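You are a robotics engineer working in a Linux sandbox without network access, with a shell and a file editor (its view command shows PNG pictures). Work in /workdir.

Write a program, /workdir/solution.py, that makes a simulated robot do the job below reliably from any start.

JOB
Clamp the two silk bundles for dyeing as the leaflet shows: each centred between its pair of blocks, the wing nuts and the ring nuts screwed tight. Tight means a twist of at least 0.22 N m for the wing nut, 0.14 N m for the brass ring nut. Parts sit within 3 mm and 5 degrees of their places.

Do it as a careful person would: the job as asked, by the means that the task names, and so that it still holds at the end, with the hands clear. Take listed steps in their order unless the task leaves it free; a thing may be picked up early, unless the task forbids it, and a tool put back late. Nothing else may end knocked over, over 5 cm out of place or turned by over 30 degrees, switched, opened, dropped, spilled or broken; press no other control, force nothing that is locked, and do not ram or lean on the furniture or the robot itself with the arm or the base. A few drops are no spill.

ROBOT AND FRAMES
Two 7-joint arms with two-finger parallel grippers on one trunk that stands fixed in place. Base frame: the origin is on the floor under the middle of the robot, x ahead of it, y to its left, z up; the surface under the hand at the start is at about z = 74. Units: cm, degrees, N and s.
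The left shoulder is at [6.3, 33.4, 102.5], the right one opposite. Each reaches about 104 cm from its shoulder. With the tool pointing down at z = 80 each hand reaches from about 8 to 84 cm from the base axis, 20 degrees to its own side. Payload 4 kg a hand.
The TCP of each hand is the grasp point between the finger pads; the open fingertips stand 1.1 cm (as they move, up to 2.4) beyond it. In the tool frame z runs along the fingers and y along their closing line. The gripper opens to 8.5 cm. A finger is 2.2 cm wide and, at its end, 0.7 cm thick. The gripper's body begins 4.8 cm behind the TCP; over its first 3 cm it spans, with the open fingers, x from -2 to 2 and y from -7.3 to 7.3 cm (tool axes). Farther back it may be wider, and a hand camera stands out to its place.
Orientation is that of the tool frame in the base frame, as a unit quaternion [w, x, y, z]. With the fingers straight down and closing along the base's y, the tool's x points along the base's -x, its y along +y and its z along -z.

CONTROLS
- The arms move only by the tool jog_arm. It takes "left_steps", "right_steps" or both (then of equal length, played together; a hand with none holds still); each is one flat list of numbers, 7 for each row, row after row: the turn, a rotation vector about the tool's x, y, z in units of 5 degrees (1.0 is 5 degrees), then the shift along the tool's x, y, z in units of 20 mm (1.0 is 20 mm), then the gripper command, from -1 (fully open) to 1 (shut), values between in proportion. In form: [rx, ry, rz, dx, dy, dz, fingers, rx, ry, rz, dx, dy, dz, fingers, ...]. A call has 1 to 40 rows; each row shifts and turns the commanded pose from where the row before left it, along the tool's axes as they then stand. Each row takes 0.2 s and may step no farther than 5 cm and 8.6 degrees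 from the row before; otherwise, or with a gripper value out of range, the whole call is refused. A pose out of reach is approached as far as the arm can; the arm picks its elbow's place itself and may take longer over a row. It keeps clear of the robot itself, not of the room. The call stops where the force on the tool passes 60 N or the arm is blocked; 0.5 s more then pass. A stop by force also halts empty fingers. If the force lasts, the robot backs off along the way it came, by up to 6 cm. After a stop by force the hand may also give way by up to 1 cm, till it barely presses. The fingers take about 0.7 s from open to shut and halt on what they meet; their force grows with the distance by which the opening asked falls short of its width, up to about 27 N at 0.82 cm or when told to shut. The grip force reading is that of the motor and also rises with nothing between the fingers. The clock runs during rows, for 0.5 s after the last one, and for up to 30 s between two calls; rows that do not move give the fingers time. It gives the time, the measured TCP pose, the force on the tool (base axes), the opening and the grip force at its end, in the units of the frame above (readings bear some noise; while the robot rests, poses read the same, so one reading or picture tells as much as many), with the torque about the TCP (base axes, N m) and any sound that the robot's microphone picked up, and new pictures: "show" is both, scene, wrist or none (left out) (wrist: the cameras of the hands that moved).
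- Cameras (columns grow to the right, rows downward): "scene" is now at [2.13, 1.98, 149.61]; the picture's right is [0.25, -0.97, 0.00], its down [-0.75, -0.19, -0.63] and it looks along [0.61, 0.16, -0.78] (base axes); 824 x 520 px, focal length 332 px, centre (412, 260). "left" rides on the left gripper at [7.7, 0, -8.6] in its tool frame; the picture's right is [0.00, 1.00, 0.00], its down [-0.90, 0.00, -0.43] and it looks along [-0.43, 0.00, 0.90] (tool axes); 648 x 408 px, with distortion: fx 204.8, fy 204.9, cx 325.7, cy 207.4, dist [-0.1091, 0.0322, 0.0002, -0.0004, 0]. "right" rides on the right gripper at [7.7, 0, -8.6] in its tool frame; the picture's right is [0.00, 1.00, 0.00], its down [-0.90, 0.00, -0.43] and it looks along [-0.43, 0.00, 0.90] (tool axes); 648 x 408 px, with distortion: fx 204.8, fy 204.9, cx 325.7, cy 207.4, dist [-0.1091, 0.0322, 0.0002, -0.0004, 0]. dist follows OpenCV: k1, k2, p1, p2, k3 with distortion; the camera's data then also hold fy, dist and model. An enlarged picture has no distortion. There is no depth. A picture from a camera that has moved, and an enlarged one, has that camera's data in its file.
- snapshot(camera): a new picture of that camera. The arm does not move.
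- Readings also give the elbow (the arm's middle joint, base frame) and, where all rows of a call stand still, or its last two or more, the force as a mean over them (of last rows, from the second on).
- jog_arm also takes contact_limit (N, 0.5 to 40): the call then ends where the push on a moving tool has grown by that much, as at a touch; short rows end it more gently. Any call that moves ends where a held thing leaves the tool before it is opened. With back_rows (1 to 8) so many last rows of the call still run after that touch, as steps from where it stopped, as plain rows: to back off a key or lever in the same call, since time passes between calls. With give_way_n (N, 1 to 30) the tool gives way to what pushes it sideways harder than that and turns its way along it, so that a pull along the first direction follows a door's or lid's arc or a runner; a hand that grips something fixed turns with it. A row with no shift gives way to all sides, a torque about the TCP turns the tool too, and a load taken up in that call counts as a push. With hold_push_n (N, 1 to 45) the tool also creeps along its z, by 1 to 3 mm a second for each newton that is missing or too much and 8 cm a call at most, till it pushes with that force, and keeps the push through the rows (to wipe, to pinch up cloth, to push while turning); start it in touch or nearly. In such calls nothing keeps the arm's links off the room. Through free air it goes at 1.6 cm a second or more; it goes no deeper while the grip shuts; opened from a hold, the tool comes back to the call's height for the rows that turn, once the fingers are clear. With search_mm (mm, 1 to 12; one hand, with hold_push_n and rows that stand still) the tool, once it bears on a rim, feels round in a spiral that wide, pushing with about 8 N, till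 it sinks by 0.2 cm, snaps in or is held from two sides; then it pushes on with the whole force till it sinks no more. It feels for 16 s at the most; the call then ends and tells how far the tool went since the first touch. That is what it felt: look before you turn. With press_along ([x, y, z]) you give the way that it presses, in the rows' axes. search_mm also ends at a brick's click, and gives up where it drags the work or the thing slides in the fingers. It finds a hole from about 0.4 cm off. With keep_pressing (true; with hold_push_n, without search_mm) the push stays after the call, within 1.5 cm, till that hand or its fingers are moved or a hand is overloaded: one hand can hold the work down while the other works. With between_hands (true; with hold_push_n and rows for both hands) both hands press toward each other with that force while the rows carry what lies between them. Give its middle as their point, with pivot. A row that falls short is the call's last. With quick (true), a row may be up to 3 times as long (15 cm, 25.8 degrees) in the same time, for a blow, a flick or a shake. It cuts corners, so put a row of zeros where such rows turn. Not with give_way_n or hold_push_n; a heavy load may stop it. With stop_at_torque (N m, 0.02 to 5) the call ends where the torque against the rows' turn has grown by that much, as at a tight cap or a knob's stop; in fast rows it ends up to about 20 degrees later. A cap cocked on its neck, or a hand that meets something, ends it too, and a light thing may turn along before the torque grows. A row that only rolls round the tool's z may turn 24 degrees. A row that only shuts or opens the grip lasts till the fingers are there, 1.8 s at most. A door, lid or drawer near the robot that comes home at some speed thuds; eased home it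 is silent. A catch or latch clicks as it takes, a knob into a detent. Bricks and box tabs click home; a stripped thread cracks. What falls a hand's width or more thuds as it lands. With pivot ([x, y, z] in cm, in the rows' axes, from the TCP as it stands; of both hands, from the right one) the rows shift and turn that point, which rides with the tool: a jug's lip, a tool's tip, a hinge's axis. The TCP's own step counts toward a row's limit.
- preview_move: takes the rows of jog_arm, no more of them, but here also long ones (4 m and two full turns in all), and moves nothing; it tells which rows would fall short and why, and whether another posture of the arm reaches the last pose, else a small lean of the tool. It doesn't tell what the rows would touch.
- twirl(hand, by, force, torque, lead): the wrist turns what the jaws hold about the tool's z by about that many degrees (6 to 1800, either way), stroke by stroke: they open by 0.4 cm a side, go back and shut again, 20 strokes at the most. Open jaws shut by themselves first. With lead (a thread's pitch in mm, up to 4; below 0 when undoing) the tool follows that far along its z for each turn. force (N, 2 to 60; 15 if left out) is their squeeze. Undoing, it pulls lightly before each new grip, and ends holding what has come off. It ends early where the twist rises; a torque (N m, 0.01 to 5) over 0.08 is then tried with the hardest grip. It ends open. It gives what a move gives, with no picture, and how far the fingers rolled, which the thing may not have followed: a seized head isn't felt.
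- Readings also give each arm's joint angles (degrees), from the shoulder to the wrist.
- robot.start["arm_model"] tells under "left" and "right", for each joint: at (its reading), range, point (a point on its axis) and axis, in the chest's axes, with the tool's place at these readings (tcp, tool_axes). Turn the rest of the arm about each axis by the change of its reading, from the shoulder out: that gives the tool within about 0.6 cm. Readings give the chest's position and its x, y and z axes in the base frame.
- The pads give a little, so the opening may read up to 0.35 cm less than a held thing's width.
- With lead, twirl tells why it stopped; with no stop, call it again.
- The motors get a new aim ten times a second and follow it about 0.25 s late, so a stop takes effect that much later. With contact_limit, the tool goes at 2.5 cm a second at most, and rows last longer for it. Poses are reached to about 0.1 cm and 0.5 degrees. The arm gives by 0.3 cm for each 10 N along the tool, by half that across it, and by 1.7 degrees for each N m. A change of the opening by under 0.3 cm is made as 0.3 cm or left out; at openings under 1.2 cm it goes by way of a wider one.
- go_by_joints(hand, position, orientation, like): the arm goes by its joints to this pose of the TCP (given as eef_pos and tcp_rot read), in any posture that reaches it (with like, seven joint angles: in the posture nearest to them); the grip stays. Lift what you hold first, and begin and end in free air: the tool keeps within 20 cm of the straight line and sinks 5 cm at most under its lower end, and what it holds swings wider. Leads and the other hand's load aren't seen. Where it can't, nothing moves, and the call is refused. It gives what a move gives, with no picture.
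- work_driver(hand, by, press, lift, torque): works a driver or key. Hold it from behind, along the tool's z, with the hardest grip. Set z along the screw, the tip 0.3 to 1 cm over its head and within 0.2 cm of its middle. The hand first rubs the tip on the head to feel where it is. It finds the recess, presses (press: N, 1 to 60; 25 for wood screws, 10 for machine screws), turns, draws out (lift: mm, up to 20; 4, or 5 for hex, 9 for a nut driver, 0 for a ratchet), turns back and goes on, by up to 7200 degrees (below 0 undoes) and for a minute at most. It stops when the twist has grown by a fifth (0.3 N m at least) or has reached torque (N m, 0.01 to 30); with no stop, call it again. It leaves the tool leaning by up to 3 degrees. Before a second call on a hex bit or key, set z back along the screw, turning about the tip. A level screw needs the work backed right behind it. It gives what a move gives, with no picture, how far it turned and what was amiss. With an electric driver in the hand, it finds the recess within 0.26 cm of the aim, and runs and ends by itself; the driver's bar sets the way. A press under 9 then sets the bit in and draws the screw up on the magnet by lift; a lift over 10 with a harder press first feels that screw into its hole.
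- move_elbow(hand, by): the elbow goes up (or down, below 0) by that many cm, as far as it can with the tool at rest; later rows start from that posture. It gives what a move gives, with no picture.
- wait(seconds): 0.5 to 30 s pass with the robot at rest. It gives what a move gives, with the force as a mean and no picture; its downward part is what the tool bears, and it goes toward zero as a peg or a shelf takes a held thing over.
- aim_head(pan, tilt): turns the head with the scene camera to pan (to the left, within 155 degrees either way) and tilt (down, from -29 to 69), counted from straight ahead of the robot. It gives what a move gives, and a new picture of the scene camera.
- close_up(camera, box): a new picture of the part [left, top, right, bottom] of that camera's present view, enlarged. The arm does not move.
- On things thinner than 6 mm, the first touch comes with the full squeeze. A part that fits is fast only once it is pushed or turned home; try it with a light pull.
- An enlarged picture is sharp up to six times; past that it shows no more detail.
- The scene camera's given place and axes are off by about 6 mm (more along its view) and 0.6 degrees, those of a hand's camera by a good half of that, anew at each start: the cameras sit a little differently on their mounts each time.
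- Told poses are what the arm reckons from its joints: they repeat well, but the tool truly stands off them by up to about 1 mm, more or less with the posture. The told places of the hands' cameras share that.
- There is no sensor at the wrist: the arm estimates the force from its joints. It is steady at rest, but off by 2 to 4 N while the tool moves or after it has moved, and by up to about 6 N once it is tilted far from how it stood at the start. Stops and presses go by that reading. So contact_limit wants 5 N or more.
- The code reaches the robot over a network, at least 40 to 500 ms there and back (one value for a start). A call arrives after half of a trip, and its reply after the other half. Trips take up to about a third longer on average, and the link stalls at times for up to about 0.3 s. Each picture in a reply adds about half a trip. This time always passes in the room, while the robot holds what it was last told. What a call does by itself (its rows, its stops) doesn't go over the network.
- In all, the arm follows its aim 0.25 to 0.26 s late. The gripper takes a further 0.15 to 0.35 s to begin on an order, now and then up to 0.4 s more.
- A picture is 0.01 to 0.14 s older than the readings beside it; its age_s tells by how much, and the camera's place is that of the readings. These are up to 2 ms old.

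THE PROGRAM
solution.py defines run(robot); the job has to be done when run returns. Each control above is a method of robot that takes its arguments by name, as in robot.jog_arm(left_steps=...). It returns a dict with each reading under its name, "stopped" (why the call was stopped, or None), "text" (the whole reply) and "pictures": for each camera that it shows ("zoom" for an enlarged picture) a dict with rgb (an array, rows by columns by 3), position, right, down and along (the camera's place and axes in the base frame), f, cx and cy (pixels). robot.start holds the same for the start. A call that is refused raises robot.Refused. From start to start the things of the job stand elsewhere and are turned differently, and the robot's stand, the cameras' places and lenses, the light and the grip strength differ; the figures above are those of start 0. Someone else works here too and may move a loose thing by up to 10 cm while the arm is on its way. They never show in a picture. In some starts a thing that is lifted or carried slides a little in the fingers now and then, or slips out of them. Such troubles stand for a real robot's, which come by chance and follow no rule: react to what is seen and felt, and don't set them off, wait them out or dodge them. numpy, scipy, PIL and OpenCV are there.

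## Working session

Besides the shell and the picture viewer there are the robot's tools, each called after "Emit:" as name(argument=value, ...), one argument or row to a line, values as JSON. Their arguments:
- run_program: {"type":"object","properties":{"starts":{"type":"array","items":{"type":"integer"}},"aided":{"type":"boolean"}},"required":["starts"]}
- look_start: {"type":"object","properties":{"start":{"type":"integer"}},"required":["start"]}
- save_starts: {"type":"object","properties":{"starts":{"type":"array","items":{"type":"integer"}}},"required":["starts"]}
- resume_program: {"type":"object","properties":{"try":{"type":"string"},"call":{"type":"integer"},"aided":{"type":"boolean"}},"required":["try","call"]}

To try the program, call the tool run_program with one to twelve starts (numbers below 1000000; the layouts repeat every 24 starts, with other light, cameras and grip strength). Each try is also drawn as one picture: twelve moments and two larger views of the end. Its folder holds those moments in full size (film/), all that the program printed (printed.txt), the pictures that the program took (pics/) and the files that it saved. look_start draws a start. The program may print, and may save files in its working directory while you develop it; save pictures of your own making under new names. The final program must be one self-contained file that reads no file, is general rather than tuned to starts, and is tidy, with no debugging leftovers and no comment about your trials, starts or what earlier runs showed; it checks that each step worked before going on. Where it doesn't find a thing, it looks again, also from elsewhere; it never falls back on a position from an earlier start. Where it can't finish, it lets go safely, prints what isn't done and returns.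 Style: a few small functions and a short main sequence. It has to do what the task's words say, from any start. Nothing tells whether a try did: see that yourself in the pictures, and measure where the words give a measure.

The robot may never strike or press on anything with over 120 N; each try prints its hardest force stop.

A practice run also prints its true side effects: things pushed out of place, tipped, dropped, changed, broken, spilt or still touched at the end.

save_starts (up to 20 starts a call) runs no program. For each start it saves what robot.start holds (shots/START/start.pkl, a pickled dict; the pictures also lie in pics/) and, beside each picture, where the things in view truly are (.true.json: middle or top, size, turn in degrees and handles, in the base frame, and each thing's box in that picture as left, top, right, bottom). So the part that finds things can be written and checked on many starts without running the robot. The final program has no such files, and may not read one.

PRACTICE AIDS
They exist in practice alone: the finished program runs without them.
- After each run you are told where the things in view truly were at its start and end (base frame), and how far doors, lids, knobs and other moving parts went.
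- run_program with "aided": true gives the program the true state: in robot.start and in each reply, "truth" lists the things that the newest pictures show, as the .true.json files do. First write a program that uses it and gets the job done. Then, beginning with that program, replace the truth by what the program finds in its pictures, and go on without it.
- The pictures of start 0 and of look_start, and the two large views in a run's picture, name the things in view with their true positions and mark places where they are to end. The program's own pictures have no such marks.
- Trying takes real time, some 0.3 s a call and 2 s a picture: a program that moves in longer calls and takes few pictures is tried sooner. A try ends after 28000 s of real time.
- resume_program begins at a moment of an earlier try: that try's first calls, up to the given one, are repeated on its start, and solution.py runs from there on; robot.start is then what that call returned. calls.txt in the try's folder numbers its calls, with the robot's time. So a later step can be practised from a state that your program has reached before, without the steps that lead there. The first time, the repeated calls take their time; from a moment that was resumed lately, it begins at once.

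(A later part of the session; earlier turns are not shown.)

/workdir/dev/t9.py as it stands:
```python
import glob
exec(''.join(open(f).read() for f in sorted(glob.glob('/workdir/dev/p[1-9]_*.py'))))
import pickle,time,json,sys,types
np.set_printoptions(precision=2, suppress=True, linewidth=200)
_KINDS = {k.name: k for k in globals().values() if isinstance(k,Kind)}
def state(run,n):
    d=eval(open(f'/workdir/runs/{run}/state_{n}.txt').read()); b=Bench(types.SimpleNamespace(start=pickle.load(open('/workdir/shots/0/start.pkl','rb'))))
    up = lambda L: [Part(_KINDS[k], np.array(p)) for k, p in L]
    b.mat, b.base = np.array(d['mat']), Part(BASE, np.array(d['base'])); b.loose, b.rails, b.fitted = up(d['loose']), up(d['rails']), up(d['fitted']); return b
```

```bash
cd /workdir; cat dev/p6*.py dev/p7*.py
```

```text
# ---------------------------------------------------------------- choosing hand and grip

@dataclass
class Move:
    arm: Arm
    part: Part
    grip: Grip
    grasp: np.ndarray    # the tool in the part's frame
    goal: np.ndarray     # where the part is to go
    final: bool          # whether that is its place in the clamp


def cheapest(options):
    """The option of least cost among (cost, option) pairs."""
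    return min(options, key=lambda pair: pair[0], default=(np.inf, None))


def strain(arm, tool, relief, width, rise=3.0, play=PLAY):
    """The cost of a tool pose and of rising from it; infinite where it is out of reach or touches something."""
    span, roll = norm(arm.span(shift(z=rise) @ tool)), arm.roll(tool)
    if not 30 < span < REACH or not arm.rolls[0] < roll < arm.rolls[1]:
        return np.inf
    cost = np.inf
    for margin, crowding in (0.1, 7), (0.35, 3), (0.7, 1), (1.3, 0):
        if not relief.clears(tool, gripper_skin(width, min(width + play, 8.5), margin)):
            break
        cost = crowding
    return cost + max(0.0, span - 70) + (roll / 90) ** 2


def grasps(grip, leans):
    """Tool poses in a part's frame, with their costs. A leaning hand holds it by the pads' lower corners."""
    for offset, lean in itertools.product(grip.offsets, leans):
        side = np.clip(lean / 30, -0.5, 0.5)
        height = grip.tips + (1.1 - abs(side)) * abs(np.sin(np.radians(lean)))
        tool = pointing_down((offset, 0, height), grip.yaw, lean) @ shift(side, 0, -fingertip(grip.width))
        yield abs(offset) * 0.7 + abs(lean) / 8, tool


def plan_move(bench, part, goal, final, relief):
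    """The best way to carry a part to a goal, with its cost. Nuts go on upright and in their proper grip."""
    kind, moves = part.kind, []
    strict = final and kind in NUTS
    rise = bench.mat[2, 3] + ROD_TOP + 0.7 - goal[2, 3] if final else 3.0
    for arm, (rank, grip) in itertools.product(bench.arms, enumerate(kind.grips[:1] if strict else kind.grips)):
        above = goal if final else shift(z=max(0.0, 0.1 - grip.tips)) @ goal
        for cost, grasp in grasps(grip, (0,) if strict else grip.leans):
            taking, spin = cheapest((strain(arm, part.pose @ spin @ grasp, relief, grip.width), spin)
                                    for spin in kind.spins)
            if cost + 5 * rank + taking < cheapest(moves)[0]:
                laying, end = cheapest((strain(arm, above @ end @ grasp, relief, grip.width, rise), end)
                                       for end in kind.spins)
                move = Move(arm, part, grip, spin @ grasp, above @ end @ inv(spin), final)
                moves.append((cost + 5 * rank + taking + laying, move))
    return cheapest(moves)


def free_spots(bench, kind, relief):
    """Poses on the mat where a part would lie clear of all else, those handiest for both arms first."""
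    size = np.abs(kind.shape.corners[:, :2]).max(0)
    footprint = np.array([(x, y, 0) for x in np.linspace(-1, 1, 25) * (size[0] + 1.2)
                          for y in np.linspace(-1, 1, 11) * (size[1] + 1.2)])
    spots = [bench.mat @ shift(x, y) for x in np.arange(-12.5, 10, 2.5) for y in np.arange(-30, 31, 3)]
    for spot_pose in sorted(spots, key=lambda pose: max(norm(pose[:3, 3] - arm.shoulder) for arm in bench.arms)):
        for yaw in (90, 0, 45, 135)[:4 if kind.period == 180 else 1]:
            pose = spot_pose @ turn(z=yaw)
            on_mat = (np.abs(apply(inv(bench.mat) @ pose, kind.shape.corners)[:, :2]) < MAT - 0.5).all()
            if on_mat and relief.clears(pose, footprint):
                yield pose


def plan_relay(bench, part, goal, relief):
    """The best move to a free spot from which the part can be carried on to its goal, with the cost of both."""
    moves = []
    for pose in itertools.islice(free_spots(bench, part.kind, relief), 30):
        onward = plan_move(bench, Part(part.kind, pose), goal, True, relief)[0]
        if onward < cheapest(moves)[0]:
            cost, move = plan_move(bench, part, pose, False, relief)
            moves.append((cost + onward + 4, move))
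    return cheapest(moves)


def plan(bench, parts, goal):
    """The next move that brings one of the parts toward the goal."""
    reliefs = [(part, bench.relief(part)) for part in parts]
    moves = [plan_move(bench, part, goal, True, relief) for part, relief in reliefs]
    if cheapest(moves)[0] > 9:
        moves += [plan_relay(bench, part, goal, relief) for part, relief in reliefs]
    cost, move = cheapest(moves)
    if cost == np.inf:
        raise Trouble(f"neither hand can get at the {parts[0].kind.name}")
    return move


# ---------------------------------------------------------------- taking and laying parts

HOVER = shift(z=4.5)


def take(bench, move):
    """Grips a part and lifts it. Returns False, without touching it, if a close look calls for a new plan."""
    arm, part = move.arm, move.part
    arm.open(move.grip.width + PLAY)
    bench.travel(arm, arm.within_reach(HOVER @ part.pose @ move.grasp))
    expected, seen = part.pose, bench.measure(arm, part, [1.5, 1.5, 0.8, 4, 4, 15])
    if seen is None:
        bench.loose.remove(part)
        raise Trouble(f"the {part.kind.name} is not where it was")
    part.pose = seen if tilt(seen) > 3 else levelled(seen)
    if gap(part.pose, expected) > 0.6 or norm(rotation_of(inv(expected) @ part.pose)) > 6:
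        return False
    tool = part.pose @ move.grasp
    arm.settle(shift(z=part.kind.shape.height - move.grip.tips + 0.5) @ tool)
    if not arm.feel_to(tool, 0.3):
        raise Trouble(f"the fingers meet something beside the {part.kind.name}")
    arm.settle(tool)
    arm.shut()
    if abs(arm.width - move.grip.width) > 0.45:
        raise Trouble(f"the fingers have not closed on the {part.kind.name}")
    bench.loose.remove(part)
    arm.held = Part(part.kind, inv(move.grasp))
    arm.move(arm.within_reach(HOVER @ tool), step=1.0)
    return True


def measure_held(bench, arm, view):
    """Brings the pose of the held part up to date; a slide is believed only if it fits clearly better."""
    part, tool = arm.held, arm.pose
    pads = shift(*apply(tool, [0, 0, fingertip(arm.width) - 0.5])) @ turn(z=heading(tool))
    guess = tool @ np.diag([1, SQUASH if part.kind.shape is BUNDLE else 1, 1, 1]) @ part.pose
    spreads = [0.4, 0.15, 0.25 * (part.kind in HARDWARE), 0, 0, 2], [0.8, 0.15, 0.8, 2, 10, 2], [2.5, 0.3, 2, 5, 45, 5]
    fits = [Fit([view], part.kind.shape, guess, spread, pads, [bench.base.triangles]) for spread in spreads]
    fit = fits[np.argmax([fit.support / doubt for fit, doubt in zip(fits, (1, 1.2, 1.3))])]
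    if fit.support < 0.5 * part.kind.clarity:
        raise Trouble(f"the {part.kind.name} cannot be made out between the fingers")
    part.pose = inv(tool) @ fit.pose @ inv(guess) @ tool @ part.pose
    view.cover.append(apply(tool, part.triangles))


def release(arm):
    arm.open(arm.width + PLAY)
    arm.move(arm.within_reach(shift(z=2.5) @ arm.pose), step=1.0)


def set_down(bench, arm, goal):
    """Puts the held part on a free spot of the mat."""
    part = arm.held
    bench.travel(arm, arm.within_reach(HOVER @ goal @ inv(part.pose)))
    with contextlib.suppress(Trouble):
        measure_held(bench, arm, arm.look(apply(arm.pose, part.corners), 1.5))
    arm.feel_to(shift(z=0.8) @ goal @ inv(part.pose), 0.5)
    arm.feel_to(shift(z=-0.1) @ goal @ inv(part.pose), 0.15)
    bench.loose.append(Part(part.kind, shift(z=bench.mat[2, 3] - goal[2, 3]) @ goal))
    release(arm)


def aim(bench, move, place, slack, views=()):
    """Measures the grip and the base anew; the tool pose that puts the held part at its place on the base."""
    arm, part, small = move.arm, move.arm.held, move.part.kind in HARDWARE
    rod_tip = apply(bench.base.pose, [[place[0, 3], 0, ROD_TOP]])
    view = arm.look(np.r_[apply(arm.pose, part.corners), rod_tip[:int(small)]], 1.2)
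    measure_held(bench, arm, view)
    bench.measure_base(arm, slack, [view] if small else views)
    tool = bench.base.pose @ place @ inv(part.pose)
    skin = gripper_skin(move.grip.width, move.grip.width, -0.1)
    if not bench.relief().clears(shift(z=0.1) @ tool, skin) or part.kind in NUTS and tilt(tool) < 175:
        raise Trouble(f"the {part.kind.name} has slid too far in the fingers")
    return tool


def bring(bench, move):
    """Carries the held part down to its place in the clamp, checking base and grip by eye on the way."""
    arm, kind, place = move.arm, move.part.kind, inv(bench.base.pose) @ move.goal
    tool, views = move.goal @ move.grasp, []
    if kind is BAR:
        bench.travel(arm, bench.over_rods(arm, tool @ shift(y=-6), 2.5))
        views.append(bench.base_view(arm, 1.0))
    aside = shift(-1.5 * (kind in HARDWARE), 6 * (kind is BAR))
    bench.travel(arm, bench.over_rods(arm, tool @ aside, 2.5))
    tool = aim(bench, move, place, 1.0, views)
    if kind is BAR or kind in HARDWARE:
        arm.move(bench.over_rods(arm, tool))
        rise = ROD_TOP + 0.5 - place[2, 3]
    else:
        arm.move(bench.over_rods(arm, tool, 1.0))
        if not arm.feel_to(shift(z=2) @ tool, 0.5):
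            raise Trouble("the hand meets something over the stack")
        tool, rise = aim(bench, move, place, 0.4), 0.6
    up = bench.base.pose[:3, 2]
    arm.settle(shift(*rise * up) @ tool)
    if not (arm.feel_to(shift(*max(0.0, rise - 1.5) * up) @ tool, 0.15) and arm.feel_to(tool, 0.4)):
        raise Trouble(f"the {kind.name} does not go down to its place")
    return place


def look_down(bench, arm):
    """Brings the hand's camera straight over the stack."""
    tool = bench.over_rods(arm, arm.pose, 1.0)
    arm.move(tool, arm.within_reach(shift(*(bench.base.pose - tool @ MOUNT)[:2, 3]) @ tool), step=2.0)


def nudge(bench, move, seen, goal):
    """Grips a part on the stack once more and shifts it to its goal."""
    arm = move.arm
    bench.travel(arm, shift(z=2.5) @ seen @ move.grasp)
    arm.settle(seen @ move.grasp)
    arm.shut()
    arm.move(shift(z=0.4) @ arm.pose)
    arm.settle(shift(z=0.4) @ goal @ move.grasp)
    arm.move(shift(z=0.05) @ goal @ move.grasp, step=0.2)


def lay(bench, move):
    """Lays the held part in the clamp, checks by eye where it sits and shifts it if it is off."""
    arm, kind = move.arm, move.part.kind
    place, on_rod = shift(z=-kind.let_go) @ bring(bench, move), kind in (BAR, WASHER)
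    part = Part(kind, bench.base.pose @ place)
    bench.loose.append(part)
    for tolerance in 0.12, 0.15, 0.2, 0.2:
        release(arm)
        if not on_rod:
            look_down(bench, arm)
        bench.measure_base(arm, 0.4)
        part.pose = goal = bench.base.pose @ place
        seen = bench.measure(arm, part, [0.8, 0.8, 0.15, 0, 0, 8])
        if seen is None:
            raise Trouble(f"the {kind.name} is not to be seen at its place")
        error = inv(goal) @ seen
        if norm(error[:3, 3] * [1, 1, 0.3]) < tolerance + 0.2 * on_rod and abs(heading(error)) < 2.5:
            bench.loose.remove(part)
            bench.fitted.append(Part(kind, place))
            return
        if on_rod:
            break
        nudge(bench, move, shift(z=-error[2, 3]) @ seen, goal)
    raise Trouble(f"the {kind.name} lies off its place")


def set_aside(bench, arm):
    """Puts down whatever the hand holds, wherever there is room."""
    part, relief = arm.held, bench.relief()
    spots = [pose @ spin for pose in itertools.islice(free_spots(bench, part.kind, relief), 40)
             for spin in part.kind.spins]
    tools = [shift(z=0.4) @ pose @ inv(part.pose) for pose in spots]
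    costs = [strain(arm, tool, relief, round(arm.width, 1)) for tool in tools]
    set_down(bench, arm, spots[np.argmin(costs)])
```

```bash
cd /workdir; cat dev/p8*.py dev/p9*.py; cat dev/debug.py; cat dev/o1.py; cat dev/build.sh dev/res.sh dev/lg.sh dev/sub.py
```

```text
# ---------------------------------------------------------------- screwing the nuts

TIGHT = 0.38    # N m, well over what either nut needs, as the reading is rough


def screw(arm, nut, angle, **options):
    """Turns the hand clockwise about the nut in its fingers, sinking with the thread."""
    axis = shift(*apply(arm.pose, (inv(arm.pose) @ nut)[:3, 3] * [1, 0, 1]))
    start = inv(axis) @ arm.pose
    return arm.follow([axis @ shift(z=-PITCH * a / 360) @ turn(z=-a) @ start
                       for a in np.linspace(0, angle, int(angle / 8) + 3)[1:]], **options)


def stroke_left(arm):
    return arm.roll(arm.pose) - arm.rolls[0] - 25


def start_nut(bench, move):
    """Sets the held nut on its rod and gives it its first turn, with a light push."""
    arm, kind = move.arm, move.part.kind
    place = bring(bench, move)
    axis, arm.held = bench.base.pose @ place, None
    bench.fitted.append(Part(kind, place))
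    before = arm.pose
    screw(arm, axis, max(stroke_left(arm), 0.0), hold_push_n=6)
    bench.fitted[-1].pose = place @ turn(z=heading(arm.pose) - heading(before))


def nut_grasp(bench, arm, nut):
    """The tool pose on a nut from which the longest stroke can be made."""
    grasp = next(grasps(nut.kind.grips[0], (0,)))[1]
    tools = [bench.base.pose @ nut.pose @ spin @ grasp for spin in nut.kind.spins]
    return min(tools, key=lambda tool: (arm.rolls[1] + 10 - arm.roll(tool)) % 360)


def regrip(bench, arm, index):
    """Opens, turns back, measures the nut on its rod and grips it again. Returns how far it stands over its seat."""
    nut = bench.fitted[index]
    arm.open(5.4)
    arm.move(shift(z=0.3) @ nut_grasp(bench, arm, nut), step=1.0)
    view = arm.look(bench.stack[index].corners, 1.5)
    bench.measure_base(arm, 0.5, [view])
    seen = bench.measure(arm, bench.stack[index], [0.002, 0.15, 0.3, 0, 0, 10], [view], range(-15, 46, 15))
    if seen is None:
        raise Trouble(f"the {nut.kind.name} is not to be seen on its rod")
    seen = inv(bench.base.pose) @ seen
    nut.pose = shift(nut.pose[0, 3], 0, seen[2, 3]) @ turn(z=heading(seen))
    arm.settle(nut_grasp(bench, arm, nut))
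    arm.shut()
    if abs(arm.width - nut.kind.grips[0].width) > 0.3:
        raise Trouble(f"the fingers have not closed on the {nut.kind.name}")
    return nut.pose[2, 3] - LEAFLET[index][1][2, 3]


def turn_nut(bench, arm, index, angle, **options):
    before, nut = arm.pose, bench.fitted[index]
    screw(arm, bench.base.pose @ nut.pose, angle, **options)
    nut.pose = nut.pose @ turn(z=heading(arm.pose) - heading(before))


def go_to_nut(bench, index):
    """Brings the nearer hand over a nut, unless it is there already."""
    nut = bench.fitted[index]
    there = [arm for arm in bench.arms if gap(arm.pose, nut_grasp(bench, arm, nut)) < 1]
    if there:
        return there[0]
    arm = min(bench.arms, key=lambda arm: norm(arm.span(nut_grasp(bench, arm, nut))))
    arm.open(5.4)
    bench.travel(arm, arm.within_reach(shift(z=3.5) @ nut_grasp(bench, arm, nut)))
    bench.measure_base(arm, 1.0)
    return arm


def run_down(bench, index, leave):
    """Screws a nut down, half a turn at a time, till it is this near its seat."""
    arm, kind = go_to_nut(bench, index), LEAFLET[index][0]
    for _ in range(25):
        height = regrip(bench, arm, index)
        if height < leave:
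            return arm
        push = {"hold_push_n": 6} if height > kind.let_go - 0.08 else {}
        turn_nut(bench, arm, index, stroke_left(arm), **push)
    raise Trouble(f"the {kind.name} does not run down its thread")


def steadying_pose(bench, arm, nut):
    """Where on the base shut fingers can bear on the plate's margin, clear of the hand that turns the nut."""
    relief, options = bench.relief(), []
    own_side = np.sign(apply(inv(bench.base.pose), arm.shoulder)[0])
    spots = [(6 * own_side, 4.1, 0), (0, 4.35, 5), (-6 * own_side, 4.1, 12)]
    for (x, y, cost), side, roll, lean in itertools.product(spots, (-1, 1), range(-40, 41, 10), (48, 55, 62)):
        point = apply(bench.base.pose, [x, y * side, PLATE])
        tool = pointing_down(point, bearing(point - arm.shoulder) + roll, lean) @ shift(1.1, 0, -fingertip(0))
        skin = apply(inv(nut.pose) @ tool, gripper_skin(0.0, 0.0, 0.0))
        room = (norm(skin[:, :2], axis=1) - np.interp(skin[:, 2], [0, 4, 8, 10], [4, 7.3, 7.3, 10])).min()
        cost += strain(arm, tool @ shift(z=-1.2), relief, 0.0, 0.0, 0.0) / 2 + (roll / 20) ** 2
        cost += 2 * max(0.0, 4 - room) + max(0.0, 40 - norm(arm.span(tool))) / 3
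        options.append((cost if room > 1 else np.inf, inv(bench.base.pose) @ tool))
    cost, tool = cheapest(options)
    if cost == np.inf:
        raise Trouble("there is no room to steady the base")
    return tool


@contextlib.contextmanager
def steadied(bench, arm, nut):
    """Holds the base down with one hand, so that it does not turn with the nut."""
    on_base = steadying_pose(bench, arm, nut)
    tool = bench.base.pose @ on_base
    back = -unit(tool[:2, 2])
    far, near = pointing_down(tool[:3, 3] + [*13 * back, 10], bearing(-back), 30), shift(*2 * back, 3) @ tool
    arm.shut()
    try:
        arm.move(far, near, step=1.5)
        bench.measure_base(arm, 1.0)
        tool = bench.base.pose @ on_base
        arm.move(shift(z=1) @ tool, step=1.0)
        arm.feel_to(shift(z=-0.2) @ tool, 0.15)
        arm.jog([np.eye(4)] * 4, hold_push_n=16, keep_pressing=True,
                press_along=([*0.3 * back, -1] @ tool[:3, :3]).tolist())
        if gap(arm.pose, tool) > 0.8:
            raise Trouble("the steadying hand does not bear on the plate")
        yield
    finally:
        arm.move(shift(z=1.5) @ arm.pose, near, far, step=1.5)
        bench.park(arm)


def twist_home(bench, arm, index):
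    """One stroke in small steps; tells whether the nut has stood firm against the full twist.

    A seated nut also pries the fingers apart, which limits the twist and bears out the reading.
    """
    signs = 0
    while signs or stroke_left(arm) > 0:
        turn_nut(bench, arm, index, 4 if signs else 10)
        new = int(arm.twist > TIGHT) + int(arm.width > LEAFLET[index][0].grips[0].width + 0.25)
        signs = signs + new if new else 0
        if signs >= 2:
            return True
    return False


def tighten(bench, index):
    arm = go_to_nut(bench, index)
    arm.open(5.4)
    with steadied(bench, bench.other(arm), bench.stack[index]):
        try:
            for _ in range(12):
                height = regrip(bench, arm, index)
                tight = twist_home(bench, arm, index)
                if tight:
                    break
        finally:
            arm.open(5.4)
    arm.move(bench.over_rods(arm, shift(z=3) @ arm.pose), step=1.5)
    if not tight or height > 0.3:
        raise Trouble(f"the {LEAFLET[index][0].name} has not come tight on its seat")


# ---------------------------------------------------------------- the job

def get_ready(bench):
    """Brings the arms to rest with their elbows up, calibrates the hand cameras and finds everything."""
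    for arm in bench.arms:
        arm.go_by_joints(arm.rest)
        arm.parked = True
    for arm in bench.arms:
        if not arm.calibrate():
            arm.move(shift(y=-0.5 * arm.rest[1, 3]) @ arm.rest)
            if not arm.calibrate():
                raise Trouble(f"the {arm.side} camera does not see its fingers")
    bench.find_base()
    bench.search(RED)


def clear_the_way(bench):
    """Moves to a free spot any washer or nut that the finished stack would shut in."""
    tower = [Part(kind, bench.base.pose @ place) for kind, place in LEAFLET if kind not in HARDWARE]
    for part in [part for part in bench.loose if part.kind in HARDWARE]:
        for _ in range(4):
            later = bench.relief(part, tower)
            spots = list(itertools.islice(free_spots(bench, part.kind, later), 30))
            if plan_move(bench, part, part.pose, False, later)[0] < np.inf:
                break
            goal = min(spots, key=lambda pose: plan_move(bench, Part(part.kind, pose), pose, False, later)[0])
            cost, move = plan_move(bench, part, goal, False, bench.relief(part))
            if cost < np.inf and take(bench, move):
                set_down(bench, move.arm, move.goal)
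                break


def assemble(bench, count):
    """Puts the leaflet's parts on the base, in order, till there are so many."""
    for _ in range(8 * count):
        if len(bench.fitted) >= count:
            return
        kind, place = LEAFLET[len(bench.fitted)]
        if not any(part.kind is kind for part in bench.loose):
            bench.search(kind)
        goal = bench.base.pose @ shift(z=kind.let_go) @ place
        parts = [part for part in bench.loose if part.kind is kind]
        move = plan(bench, [part for part in parts if gap(part.pose, goal) < 3] or parts, goal)
        if not take(bench, move):
            continue
        if not move.final:
            set_down(bench, move.arm, move.goal)
        elif kind in NUTS:
            start_nut(bench, move)
        else:
            lay(bench, move)
    raise Trouble("the stack does not grow")


def first_wing_nut(bench):
    """It is only run down to the washer: tightened alone it would tip the top bar."""
    assemble(bench, 11)
    arm = run_down(bench, 10, 0.04)
    arm.open(5.4)
    arm.move(bench.over_rods(arm, arm.pose), step=1.5)


def fit_nut(bench, index):
    assemble(bench, index + 1)
    run_down(bench, index, 0.23)
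    tighten(bench, index)


def recover(bench):
    """After a trouble: empties the hands, lifts them clear and looks where the base is now."""
    for arm in bench.arms:
        if arm.held:
            set_aside(bench, arm)
        elif not arm.parked and bench.mat is not None:
            arm.open(max(arm.width, 3.0) + 0.5)
            arm.move(bench.over_rods(arm, shift(z=3) @ arm.pose), step=1.5)


TROUBLES = 25    # so many setbacks are put right before the job is given up
STEPS = [("finding the parts", get_ready), ("freeing shut-in parts", clear_the_way),
         ("stacking blocks, bundles, bars and washers", assemble, 10),
         ("putting on the first wing nut", first_wing_nut), ("fitting the second wing nut", fit_nut, 11),
         ("tightening the first wing nut", tighten, 10),
         ("fitting the first ring nut", fit_nut, 12), ("fitting the second ring nut", fit_nut, 13)]


def run(robot):
    bench, steps, troubles = Bench(robot), list(STEPS), 0
    while steps and troubles < TROUBLES:
        _, action, *arguments = steps[0]
        try:
            action(bench, *arguments)
            steps.pop(0)
        except (Trouble, robot.Refused) as trouble:
            print("Trouble:", trouble)
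            troubles += 1
            with contextlib.suppress(Trouble, robot.Refused):
                recover(bench)
    for arm in bench.arms:
        with contextlib.suppress(Trouble, robot.Refused):
            bench.park(arm)
    print("Not done: " + "; ".join(step[0] for step in steps) if steps else "The clamp is built and tight.")


# ======== DEV ONLY ========
import os as _os, time as _time, pickle as _pickle
np.set_printoptions(precision=2, suppress=True, linewidth=200)
_S = dict(t=0.0, n=0, calls=0, t0=_time.time())
def _p6(T): return ' '.join(f'{v:.2f}' for v in T[:3, 3]) + ' r ' + ' '.join(f'{v:.1f}' for v in rotation_of(T))
_print = print
def _log(*a):
    with open('log.txt', 'a') as f: _print(f"[{_S['t']:.0f}s c{_S['calls']}]", *a, file=f)
def print(*a): _log('###', *a); _print(f"[{_S['t']:.0f}s]", str(a[-1])[:70])
class _Robot:
    def __init__(s, r): s._r = r; s.start = r.start; s.Refused = r.Refused
    def __getattr__(s, n):
        def call(**k):
            r = getattr(s._r, n)(**k); _S['calls'] += 1; _S['t'] = r.get('time_s') or _S['t']
            if n == 'jog_arm':
                h = 'left' if 'left_steps' in k else 'right'
                if r.get('stopped') or 'stop_at_torque' in k or 'hold_push_n' in k:
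                    _log('   jog', h[0], r[h + '_eef_pos'], 'F', r[h + '_force'], 'Mz', r[h + '_moment'][2], 'w', r[h + '_gripper_width'], 'j', [round(j) for j in r[h + '_joint angles']], (r.get('stopped') or '')[:110])
                e = [l for l in r['text'].split('\n') if l and not l.startswith(('left_', 'right_', 'time_s', 'chest', 'head', 'stopped in', 'left joints', 'right joints'))]
                if e: _log('   >>', str(e)[:300])
            return r
        return call
_fit0 = Fit.__init__
def _fit(s, views, shape, guess, spread, frame=None, cover=()):
    _fit0(s, views, shape, guess, spread, frame, cover)
    if views[0].size[0] > 700: return
    _S['n'] += 1; name = ([k.name for k in (BASE, RED, YELLOW, CREAM, BAR, WASHER, WING_NUT, RING_NUT) if k.shape is shape] + ['pads'])[0].split()[-1 if shape in (BASE.shape, BAR.shape, BUNDLE) else 0]
    _log(f"  fit{_S['n']} {name} s={s.support:.2f} at", s.pose[:3, 3], f'y{heading(s.pose):.1f} t{tilt(s.pose):.1f} d', _p6(inv(s.frame) @ s.pose @ inv(s.local)))
    ims = []
    for v in views:
        im = v.rgb[..., ::-1].copy(); P, D = v.edges_of(shape, s.pose, cover)
        if len(P):
            px = v.project(apply(s.pose, P))
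            for p, e in zip(px[::2], v.edge_offsets(px, v.normals(s.pose, P, D), 3)[::2]):
                cv2.circle(im, tuple(int(round(q)) for q in p * 16), 12, (0, 255, 0) if abs(e) < 1 else (0, 255, 255) if abs(e) < 3.5 else (0, 0, 255), -1, cv2.LINE_AA, 4)
        ims.append(cv2.resize(im, (648, 411)))
    cv2.imwrite(f"f{_S['n']:03d}.jpg", np.hstack(ims), [1, 88])
    _pickle.dump(dict(name=name, views=[(cv2.imencode('.jpg', v.rgb, [1, 97])[1], v.f, v.centre, v.pose, [c.astype(np.float32) for c in v.cover]) for v in views], guess=guess, spread=spread, frame=frame, cover=[c.astype(np.float32) for c in cover], pose=s.pose), open(f"f{_S['n']:03d}.pkl", 'wb'))
Fit.__init__ = _fit
def _wrap(name, before=None, after=None, owner=None):
    f = getattr(owner, name) if owner else globals()[name]
    def g(*a, **k):
        if before: _log(name, before(*a, **k))
        r = f(*a, **k)
        if after: _log(name, '->', after(r, *a, **k))
        return r
    setattr(owner, name, g) if owner else globals().__setitem__(name, g)
_wrap('take', lambda b, m: f"{m.part.kind.name} {m.arm.side} at {m.part.pose[:3,3]} grasp {m.grasp[:3,3]} lean {180-tilt(m.grasp):.0f} roll {m.arm.roll(m.part.pose@m.grasp):.0f}>{m.arm.roll(m.goal@m.grasp):.0f} {'' if m.final else 'RELAY '+str(m.goal[:2,3])} real {_time.time()-_S['t0']:.0f}", lambda r, b, m: f'{r} w {m.arm.width}')
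_wrap('regrip', None, lambda r, b, a, i: f'{i} height {r:.3f} w {a.width} real {_time.time()-_S["t0"]:.0f}')
_TW = []
_turn_nut0 = turn_nut
def turn_nut(b, a, i, angle, **k):
    _turn_nut0(b, a, i, angle, **k); _TW.append(f'{a.twist:.2f}/{a.width:.2f}')
_wrap('twist_home', lambda *a: _TW.clear() or '', lambda r, *a: f'{r} ' + ' '.join(_TW))
_wrap('search', None, lambda r, b, k: [(p.kind.name[:6], *np.round(p.pose[:3, 3], 1).tolist(), round(heading(p.pose))) for p in b.loose], Bench)
_wrap('measure', None, lambda r, b, a, p, *x: None if r is None else 'base' if p.kind is BASE else 'in base ' + _p6(inv(b.base.pose) @ r), Bench)
_KINDS = {k.name: k for k in (BASE, RED, YELLOW, CREAM, PINK, BAR, WASHER, WING_NUT, RING_NUT, WASHER_RAIL)}
def _dump(b):
    pk = lambda L: [(p.kind.name, p.pose.tolist()) for p in L]
    d = dict(head=b.head_correction.tolist(), mat=b.mat.tolist(), base=b.base.pose.tolist(), loose=pk(b.loose), rails=pk(b.rails), fitted=pk(b.fitted), step=_S.get('step'),
             arms=[(a.bias.tolist(), a.correction.tolist(), float(a.command), a.parked) for a in b.arms])
    open(f"state_{_S['calls']}.txt", 'w').write(repr(d)); return f'STATE n={len(b.fitted)}'
_wrap('plan', lambda b, *a: _dump(b))
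_wrap('tighten', lambda b, *a: _dump(b))
_binit = Bench.__init__
def _bi(b, robot):
    if _RESUME and 'left_tcp_rot' not in robot.start: robot.start = robot.wait(seconds=0.5)
    _binit(b, robot); _S['bench'] = b
    if _RESUME:
        for h in 'left', 'right': robot.start.setdefault('pictures', {})[h] = robot.snapshot(camera=h)['pictures'][h]
        d = _RESUME; up = lambda L: [Part(_KINDS[k], np.array(p)) for k, p in L]
        b.head_correction, b.mat, b.base = np.array(d['head']), np.array(d['mat']), Part(BASE, np.array(d['base']))
        b.loose, b.rails, b.fitted = up(d['loose']), up(d['rails']), up(d['fitted'])
        for a, (bias, c, cmd, parked) in zip(b.arms, d['arms']): a.bias, a.correction, a.command, a.parked = np.array(bias), np.array(c), cmd, parked
Bench.__init__ = _bi
def _stepper(i, f):
    def g(*a): _S['step'] = i; return f(*a)
    return g
STEPS = [(s[0], _stepper(i, s[1]), *s[2:]) for i, s in enumerate(STEPS)]
_RESUME, _LAST, _AFTER = None, 99, None
_run = run
def run(robot):
    global STEPS
    STEPS = STEPS[_RESUME['step'] if _RESUME else 0:_LAST]
    _run(_Robot(robot))
    if _AFTER: _AFTER(_S['bench'])
    print(f"END real {round(_time.time() - _S['t0'])}")
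TROUBLES = 5
#!/bin/sh
# ./dev/build.sh [extra dev files...]  -> solution.py
cd /workdir && cat dev/p[1-9]_*.py "$@" > solution.py && python3 -m py_compile solution.py && wc -l solution.py
#!/bin/sh
# res.sh run call [extra files]
cd /workdir; r=$1; c=$2; shift; shift; echo "_RESUME = $(cat runs/$r/state_$c.txt)" > dev/o2.py; dev/build.sh dev/debug.py dev/o1.py dev/o2.py "$@"
#!/bin/sh
# lg.sh run t0 t1 [width]
awk -v a=$2 -v b=$3 '{t=substr($1,2)+0; if(t>=a&&t<=b)print}' /workdir/runs/$1/log.txt | grep -v "measure -> base" | sed 's/  */ /g' | cut -c1-${4:-150}
def sub(f,a,b):
    import glob
    f=glob.glob('/workdir/dev/'+f+'*.py')[0]; s=open(f).read(); assert s.count(a)==1,(f,a,s.count(a)); open(f,'w').write(s.replace(a,b))
def redef(f,name,new):
    import glob,re
    f=glob.glob('/workdir/dev/'+f+'*.py')[0]; s=open(f).read()
    m=re.search(r'^( *)(def|class) '+name+r'\b.*\n(?:(?:\1 .*|)\n)*',s,re.M); assert m,name
    body=m.group(0); tail=body[len(body.rstrip('\n')):]
    open(f,'w').write(s[:m.start()]+(new.strip('\n')+tail if new else '')+s[m.end():])
```

```bash
cd /workdir; ls dev; tail -n 50 solution.py | cut -c1-220; cat dev/t10.py; cat dev/t11.py; ls runs | tail -30; nproc; df -h . | tail -1
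```

```text
build.sh
debug.py
e1.py
e10.py
e2.py
e3.py
e4.py
e5.py
e6.py
e7.py
e8.py
e9.py
lg.sh
lib0.py
m1.py
mont.py
o1.py
o2.py
p1_geometry.py
p2_vision.py
p3_search.py
p4_arm.py
p5_bench.py
p6_plan.py
p7_carry.py
p8_nuts.py
p9_job.py
raw.py
res.sh
sub.py
t1.py
t10.py
t11.py
t2.py
t3.py
t4.py
t5.py
t6.py
t7.py
t8.py
t9.py
_binit = Bench.__init__
def _bi(b, robot):
    if _RESUME and 'left_tcp_rot' not in robot.start: robot.start = robot.wait(seconds=0.5)
    _binit(b, robot); _S['bench'] = b
    if _RESUME:
        for h in 'left', 'right': robot.start.setdefault('pictures', {})[h] = robot.snapshot(camera=h)['pictures'][h]
        d = _RESUME; up = lambda L: [Part(_KINDS[k], np.array(p)) for k, p in L]
        b.head_correction, b.mat, b.base = np.array(d['head']), np.array(d['mat']), Part(BASE, np.array(d['base']))
        b.loose, b.rails, b.fitted = up(d['loose']), up(d['rails']), up(d['fitted'])
        for a, (bias, c, cmd, parked) in zip(b.arms, d['arms']): a.bias, a.correction, a.command, a.parked = np.array(bias), np.array(c), cmd, parked
Bench.__init__ = _bi
def _stepper(i, f):
    def g(*a): _S['step'] = i; return f(*a)
    return g
STEPS = [(s[0], _stepper(i, s[1]), *s[2:]) for i, s in enumerate(STEPS)]
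_RESUME, _LAST, _AFTER = None, 99, None
_run = run
def run(robot):
    global STEPS
    STEPS = STEPS[_RESUME['step'] if _RESUME else 0:_LAST]
    _run(_Robot(robot))
    if _AFTER: _AFTER(_S['bench'])
    print(f"END real {round(_time.time() - _S['t0'])}")
TROUBLES = 5
_RESUME = {'head': [[0.9999290971738378, 0.010674524066061786, -0.005277798885589688, -0.4052093862261954], [-0.01065195198811225, 0.9999340784487474, 0.004286569222269896, -0.2222784013798389], [0.005323208051223888, -0
_LAST = 0
def _AFTER(b):
    kind, place = LEAFLET[12]
    goal = b.base.pose @ shift(z=kind.let_go) @ place
    m = plan(b, [p for p in b.loose if p.kind is kind], goal)
    assert take(b, m)
    arm, place = m.arm, inv(b.base.pose) @ m.goal
    tool = m.goal @ m.grasp
    def re():
        b.travel(arm, b.over_rods(arm, tool @ shift(-1.5), 2.5))
        return aim(b, m, place, 1.0)
    tool = re()
    for off in [(0, 0), (.15, 0), (-.15, 0), (0, .15), (0, -.15), (.3, 0), (-.3, 0), (0, .3), (0, -.3)]:
        t = tool @ shift(*off)
        arm.settle(shift(z=0.6) @ t)
        arm.jog([np.eye(4)] * 8, hold_push_n=5)
        _log('PUSH', off, _p6(inv(tool) @ arm.pose))
        arm.move(shift(z=0.8) @ arm.pose, step=0.3)
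    for off in [(0, 0), (.3, 0), (-.3, .2), (0, -.45)]:
        tool = re(); t = tool @ shift(*off)
        arm.move(b.over_rods(arm, t)); arm.settle(shift(z=0.6) @ t)
        r = b.robot.jog_arm(**{arm.side + '_steps': [0, 0, 0, 0, 0, 0, 1.0] * 4}, hold_push_n=6, search_mm=5); arm.note(r)
        _log('SEARCH', off, _p6(inv(tool) @ arm.pose), r['text'][-700:].replace('\n', ' | '))
        arm.move(shift(z=1.0) @ arm.pose, step=0.3)
    re()
exec(open('/workdir/dev/t9.py').read())
def load(run,n):
    d=pickle.load(open(f'/workdir/runs/{run}/f{n:03d}.pkl','rb')); vs=[]
    for j,f,c,p,*cv in d['views']:
        v=View.__new__(View); v.cover=cv[0] if cv else []; v.rgb=cv2.imdecode(j,1); v.f,v.centre,v.pose=f,c,p; v.size=np.array(v.rgb.shape[1::-1]); vs.append(v)
    d['views']=vs; return d
def draw(v,items,crop=None,w=640):
    im=cv2.resize(v.rgb[...,::-1],None,fx=2,fy=2,interpolation=cv2.INTER_CUBIC); im=(255*(im/255.)**.7).astype(np.uint8)
    for shape,pose,cover in items:
        P,D=v.edges_of(shape,pose,cover)
        for p in (v.project(apply(pose,P))[::3]*2+.5 if len(P) else []): cv2.circle(im,tuple(int(round(q)) for q in p*16),16,(0,255,0),-1,cv2.LINE_AA,4)
    if crop is not None:
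        px=v.project(crop)*2; c=(px.min(0)+px.max(0))/2; h=max((px.max(0)-px.min(0))*[1,1/.632])*.6
        im=cv2.getRectSubPix(im,(int(2*h),int(2*h*.632)),tuple(c))
    return cv2.resize(im,(w,int(w*.632)),interpolation=cv2.INTER_AREA)
def sheet(ims,cols):
    while len(ims)%cols: ims.append(0*ims[0])
    cv2.imwrite('/tmp/m.png',np.vstack([np.hstack(ims[i:i+cols]) for i in range(0,len(ims),cols)]))
import re,glob,sys,numpy as np
np.set_printoptions(precision=2,suppress=True)
def P(l):
    m=re.search(r's=(\S+) at \[(.*?)\] y(\S+) t(\S+) d (.*) r (.*)',l); return dict(s=float(m[1]),p=np.array(m[2].split(),float),y=float(m[3]),d=np.array(m[5].split(),float),r=np.array(m[6].split(),float))
for f in sorted(glob.glob(f'/workdir/runs/{sys.argv[1]}*/log.txt')):
    L=open(f).read().split('\n')
    for i,l in enumerate(L):
        if re.search(f'take {sys.argv[2]}',l) and 'RELAY' not in l:
            j=next((k for k in range(i,min(i+6,len(L))) if 'take -> True' in L[k]),None)
            if j is None: continue
            t=P(L[i+1]); h=[P(x) for x in L[j+1:j+3]]; 
            bs=[P(x) for x in L[j:j+12] if ' base s=' in x]
            jog=[x for x in L[j:j+10] if ' jog ' in x]; rg=[x for x in L[j:j+18] if 'regrip' in x]
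            print(f[-11:-8],l.split()[5 if 'nut' in l else 4][0],'takez-basez %.2f'%(t['p'][2]-bs[0]['p'][2]),'held',h[0]['d'],h[1]['d'][[0,2]],'F',re.search(r'F (\[.*?\])',jog[-1])[1] if jog else '','basemove',bs[1]['p']-bs[0]['p'],'%.1f'%(bs[1]['y']-bs[0]['y']), rg[0].split()[6] if rg else '')
012_start12
012_start17
012_start5
012_start7
013_start2
014_start100
014_start113
015_start100
015_start113
015_start125
016_start100
016_start113
016_start31
016_start46
017_start31
018_start31
019_start31
020_start31
021_start241
021_start243
021_start244
021_start246
021_start248
021_start249
021_start250
021_start251
021_start253
021_start255
022_start244
023_start244
2
/dev/vda        252G  3.7G   78G   5% /
```

View /workdir/start0/pics/000_scene.png

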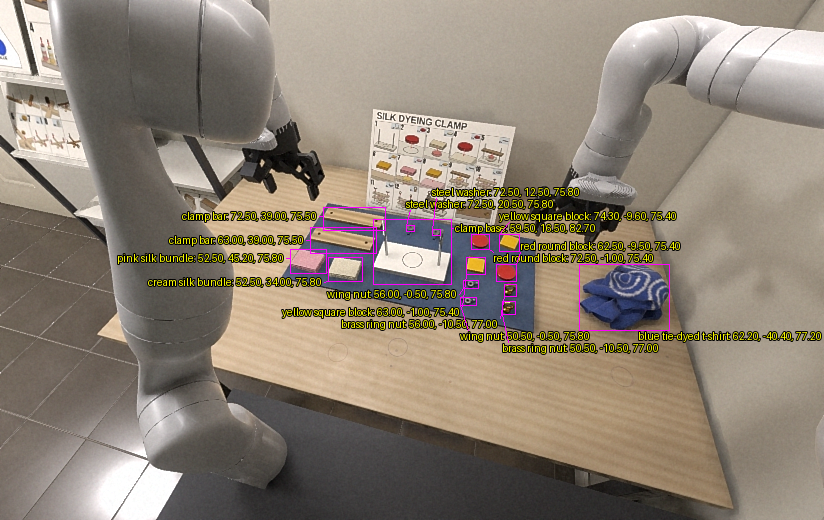

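```bash
cd /workdir; grep -h -E "PUSH|SEARCH" runs/023_start244/log.txt | cut -c1-110; grep -h -E "PUSH" runs/022_start244/log.txt | cut -c1-110 | head; dev/lg.sh 021_start244 900 2000 170 | grep -v -E "fit[0-9]+ |jog" | head -120; cat dev/t9.py
```

```text
[1161s c27] PUSH (0, 0) -0.03 0.01 -0.10 r -0.1 0.0 0.2
[1166s c31] PUSH (0.15, 0) 0.16 0.08 -0.25 r -0.1 0.3 0.3
[1176s c38] PUSH (-0.15, 0) -0.13 -0.07 -0.09 r 0.2 -0.1 -0.1
[1181s c41] PUSH (0, 0.15) -0.02 0.13 -0.24 r -0.1 -0.0 -0.0
[1185s c44] PUSH (0, -0.15) -0.06 -0.11 -0.23 r -0.1 -0.3 0.4
[1193s c51] PUSH (0.3, 0) 0.33 -0.03 -0.24 r 0.4 -0.1 0.4
[1198s c55] PUSH (-0.3, 0) -0.41 0.02 -0.10 r -0.1 -0.0 -0.0
[1204s c59] PUSH (0, 0.3) -0.01 0.26 -0.26 r -0.1 0.0 -0.0
[1209s c62] PUSH (0, -0.3) 0.02 -0.31 -0.26 r 0.3 -0.0 -0.0
[1235s c71] SEARCH (0, 0) -0.49 -0.60 -0.04 r 0.2 -0.1 1.4 left_joint angles: [-13.0, 1.5, 14.2, 116.3, -9.6, 
[904s c539] measure -> in base 7.54 -0.02 12.31 r 0.0 -0.0 -39.6
[909s c542] regrip -> 11 height 0.248 w 1.61 real 1084
[923s c547] measure -> in base 7.54 -0.01 12.24 r -0.0 -0.0 140.7
[930s c552] regrip -> 11 height 0.184 w 1.61 real 1108
[930s c552] tighten STATE n=12
[948s c563] measure -> in base 7.57 0.02 12.27 r 0.0 0.0 140.6
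[956s c569] regrip -> 11 height 0.205 w 1.61 real 1145
[956s c569] twist_home 
[981s c588] twist_home -> False -0.04/1.61 -0.10/1.61 -0.06/1.61 -0.13/1.61 -0.03/1.61 0.16/1.61 0.04/1.61 0.04/1.61 0.04/1.61 0.12/1.61 0.13/1.61 0.00/1.61 0.08/1.61 0.1
[988s c592] measure -> in base 7.56 0.00 12.18 r 0.0 -0.0 -47.6
[996s c598] regrip -> 11 height 0.117 w 1.61 real 1232
[996s c598] twist_home 
[1019s c616] twist_home -> False -0.01/1.61 0.00/1.61 0.03/1.61 -0.13/1.61 -0.01/1.61 0.05/1.61 0.12/1.61 -0.06/1.61 -0.07/1.61 -0.13/1.61 -0.03/1.61 0.11/1.61 -0.06/1.61
[1026s c620] measure -> in base 7.56 0.01 12.12 r -0.0 -0.0 135.2
[1034s c626] regrip -> 11 height 0.062 w 1.61 real 1319
[1034s c626] twist_home 
[1057s c644] twist_home -> True -0.09/1.61 -0.01/1.61 0.08/1.61 -0.04/1.56 0.04/1.48 0.01/1.48 0.09/1.48 0.03/1.48 0.16/1.48 0.12/1.48 0.24/1.51 0.23/1.51 0.35/1.51 0.32/
[1098s c666] measure -> in base -7.54 -0.01 12.07 r -0.0 0.0 -139.8
[1105s c670] regrip -> 10 height 0.015 w 1.61 real 1421
[1105s c670] twist_home 
[1111s c675] twist_home -> True -0.05/1.56 -0.01/1.48 0.36/1.56 0.46/1.56 0.39/1.61
[1122s c680] plan STATE n=12
[1122s c680] take ring nut right at [ 62.1 -19.58 74.8 ] grasp [0. 0. 4.19] lean 0 roll 1>63 real 1447
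[1130s c684] measure -> in base -25.81 3.61 0.20 r 0.8 0.6 -75.7
[1145s c697] take -> True w 0.68
[1168s c712] measure -> in base -7.56 0.02 15.43 r -0.0 -0.0 -141.9
[1174s c714] regrip -> 12 height 0.695 w 0.68 real 1505
[1186s c719] measure -> in base -7.57 0.02 15.33 r -0.0 0.0 38.2
[1192s c722] regrip -> 12 height 0.600 w 0.68 real 1530
[1206s c727] measure -> in base -7.56 0.01 15.29 r -0.0 -0.0 -142.1
[1212s c730] regrip -> 12 height 0.558 w 0.73 real 1557
[1224s c735] measure -> in base -7.56 0.01 15.22 r -0.0 0.0 38.0
[1231s c739] regrip -> 12 height 0.485 w 0.73 real 1583
[1243s c744] measure -> in base -7.56 0.02 15.12 r -0.0 -0.0 -142.7
[1251s c749] regrip -> 12 height 0.392 w 0.73 real 1611
[1263s c754] measure -> in base -7.56 0.01 15.07 r -0.0 0.0 37.6
[1268s c756] regrip -> 12 height 0.345 w 0.73 real 1636
[1281s c761] measure -> in base -7.56 0.02 15.01 r -0.0 -0.0 -143.1
[1290s c767] regrip -> 12 height 0.285 w 0.73 real 1666
[1302s c772] measure -> in base -7.55 0.00 14.95 r 0.0 0.0 37.6
[1310s c778] regrip -> 12 height 0.217 w 0.73 real 1695
[1310s c778] tighten STATE n=13
[1328s c789] measure -> in base -7.56 0.01 14.95 r -0.0 0.0 39.5
[1336s c794] regrip -> 12 height 0.219 w 0.68 real 1732
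[1336s c794] twist_home 
[1360s c813] twist_home -> False -0.07/0.68 -0.08/0.68 -0.04/0.68 0.01/0.68 0.00/0.68 -0.07/0.68 -0.02/0.68 0.02/0.68 -0.02/0.68 0.05/0.68 0.00/0.68 -0.01/0.68 -0.05/0.68
[1366s c817] measure -> in base -7.54 -0.01 14.84 r 0.0 -0.0 -149.1
[1371s c819] regrip -> 12 height 0.112 w 0.68 real 1827
[1371s c819] twist_home 
[1394s c837] twist_home -> False -0.03/0.68 -0.08/0.68 0.02/0.68 -0.03/0.68 0.02/0.68 -0.05/0.68 -0.02/0.68 0.02/0.68 -0.08/0.68 -0.06/0.68 0.08/0.68 0.00/0.68 -0.05/0.68
[1401s c841] measure -> in base -7.56 0.02 14.84 r -0.0 0.0 31.6
[1408s c845] regrip -> 12 height 0.112 w 0.68 real 1922
[1408s c845] twist_home 
[1431s c863] twist_home -> False -0.06/0.68 0.01/0.68 -0.03/0.68 -0.03/0.68 -0.06/0.68 -0.05/0.68 -0.10/0.68 -0.05/0.68 -0.08/0.68 -0.17/0.68 -0.07/0.68 -0.01/0.68 -0.06/
[1438s c867] measure -> in base -7.50 -0.08 14.70 r -0.1 -0.0 -146.5
[1445s c872] regrip -> 12 height -0.032 w 0.68 real 2007
[1445s c872] twist_home 
[1468s c890] twist_home -> False -0.05/0.68 -0.05/0.68 -0.04/0.68 -0.08/0.68 -0.21/0.68 -0.11/0.68 -0.13/0.68 -0.10/0.68 -0.02/0.68 -0.09/0.68 -0.11/0.68 -0.04/0.68 0.01/
[1475s c894] measure -> in base -7.55 0.01 14.70 r -0.0 0.0 35.6
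[1484s c900] regrip -> 12 height -0.030 w 0.73 real 2090
[1484s c900] twist_home 
[1490s c905] twist_home -> True -0.06/0.68 0.18/0.73 0.11/0.73 0.44/0.81 0.50/0.96
[1502s c910] plan STATE n=13
[1502s c910] take ring nut right at [ 55.69 -20.49 74.8 ] grasp [0. 0. 4.19] lean 0 roll 74>-27 RELAY [54.55 -8.44] real 2116
[1509s c914] measure -> in base -26.17 10.75 0.19 r -0.0 0.8 -3.0
[1524s c927] take -> True w 0.68
[1539s c934] plan STATE n=13
[1539s c934] take ring nut left at [54.55 -8.44 74.81] grasp [0. 0. 4.19] lean 0 roll 41>-69 real 2149
[1554s c940] measure -> in base -13.71 11.13 0.16 r 0.4 0.5 -91.8
[1569s c953] take -> True w 0.68
[1593s c970] measure -> in base 7.59 0.04 15.66 r -0.0 -0.0 138.2
[1599s c972] regrip -> 13 height 0.933 w 0.68 real 2207
[1611s c977] measure -> in base 7.60 0.06 15.57 r 0.0 -0.0 -41.4
[1618s c979] regrip -> 13 height 0.840 w 0.68 real 2229
[1630s c984] measure -> in base 7.58 0.04 15.53 r 0.1 0.0 138.7
[1637s c987] regrip -> 13 height 0.797 w 0.68 real 2254
[1649s c992] measure -> in base 7.59 0.05 15.45 r -0.0 0.0 -39.4
[1659s c998] regrip -> 13 height 0.718 w 0.68 real 2281
[1671s c1003] measure -> in base 7.59 0.04 15.40 r 0.1 0.0 139.6
[1679s c1006] regrip -> 13 height 0.671 w 0.68 real 2306
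[1692s c1011] measure -> in base 7.60 0.05 15.37 r -0.0 0.1 -40.6
[1700s c1015] regrip -> 13 height 0.643 w 0.68 real 2330
[1712s c1020] measure -> in base 7.55 0.00 15.30 r 0.0 0.0 139.3
[1722s c1026] regrip -> 13 height 0.569 w 0.68 real 2355
[1734s c1031] measure -> in base 7.55 0.00 15.24 r -0.0 0.0 -40.4
[1741s c1033] regrip -> 13 height 0.507 w 0.73 real 2379
[1753s c1038] measure -> in base 7.56 0.01 15.16 r 0.0 0.0 139.6
[1764s c1044] regrip -> 13 height 0.430 w 0.68 real 2404
[1776s c1049] measure -> in base 7.55 0.01 15.09 r -0.0 0.0 -40.1
[1785s c1054] regrip -> 13 height 0.358 w 0.68 real 2429
[1797s c1059] measure -> in base 7.58 0.04 15.07 r 0.1 0.1 139.0
[1804s c1061] regrip -> 13 height 0.344 w 0.68 real 2454
[1817s c1066] measure -> in base 7.56 0.01 14.92 r 0.0 -0.0 -39.0
[1824s c1068] regrip -> 13 height 0.190 w 0.68 real 2479
[1824s c1068] tighten STATE n=14
[1842s c1079] measure -> in base 7.56 0.01 14.97 r -0.0 0.0 -39.1
[1851s c1084] regrip -> 13 height 0.239 w 0.68 real 2516
[1851s c1084] twist_home 
[1870s c1099] twist_home -> True -0.01/0.68 0.11/0.68 0.00/0.68 0.09/0.68 -0.03/0.68 -0.04/0.68 0.02/0.68 0.02/0.68 -0.16/0.68 -0.02/0.68 -0.02/0.68 -0.01/0.68 -0.01/0.73
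[1885s c1106] ### The clamp is built and tight.
[1885s c1106] ### END real 2571
import glob
exec(''.join(open(f).read() for f in sorted(glob.glob('/workdir/dev/p[1-9]_*.py'))))
import pickle,time,json,sys,types
np.set_printoptions(precision=2, suppress=True, linewidth=200)
_KINDS = {k.name: k for k in globals().values() if isinstance(k,Kind)}
def state(run,n):
    d=eval(open(f'/workdir/runs/{run}/state_{n}.txt').read()); b=Bench(types.SimpleNamespace(start=pickle.load(open('/workdir/shots/0/start.pkl','rb'))))
    up = lambda L: [Part(_KINDS[k], np.array(p)) for k, p in L]
    b.mat, b.base = np.array(d['mat']), Part(BASE, np.array(d['base'])); b.loose, b.rails, b.fitted = up(d['loose']), up(d['rails']), up(d['fitted']); return b
```

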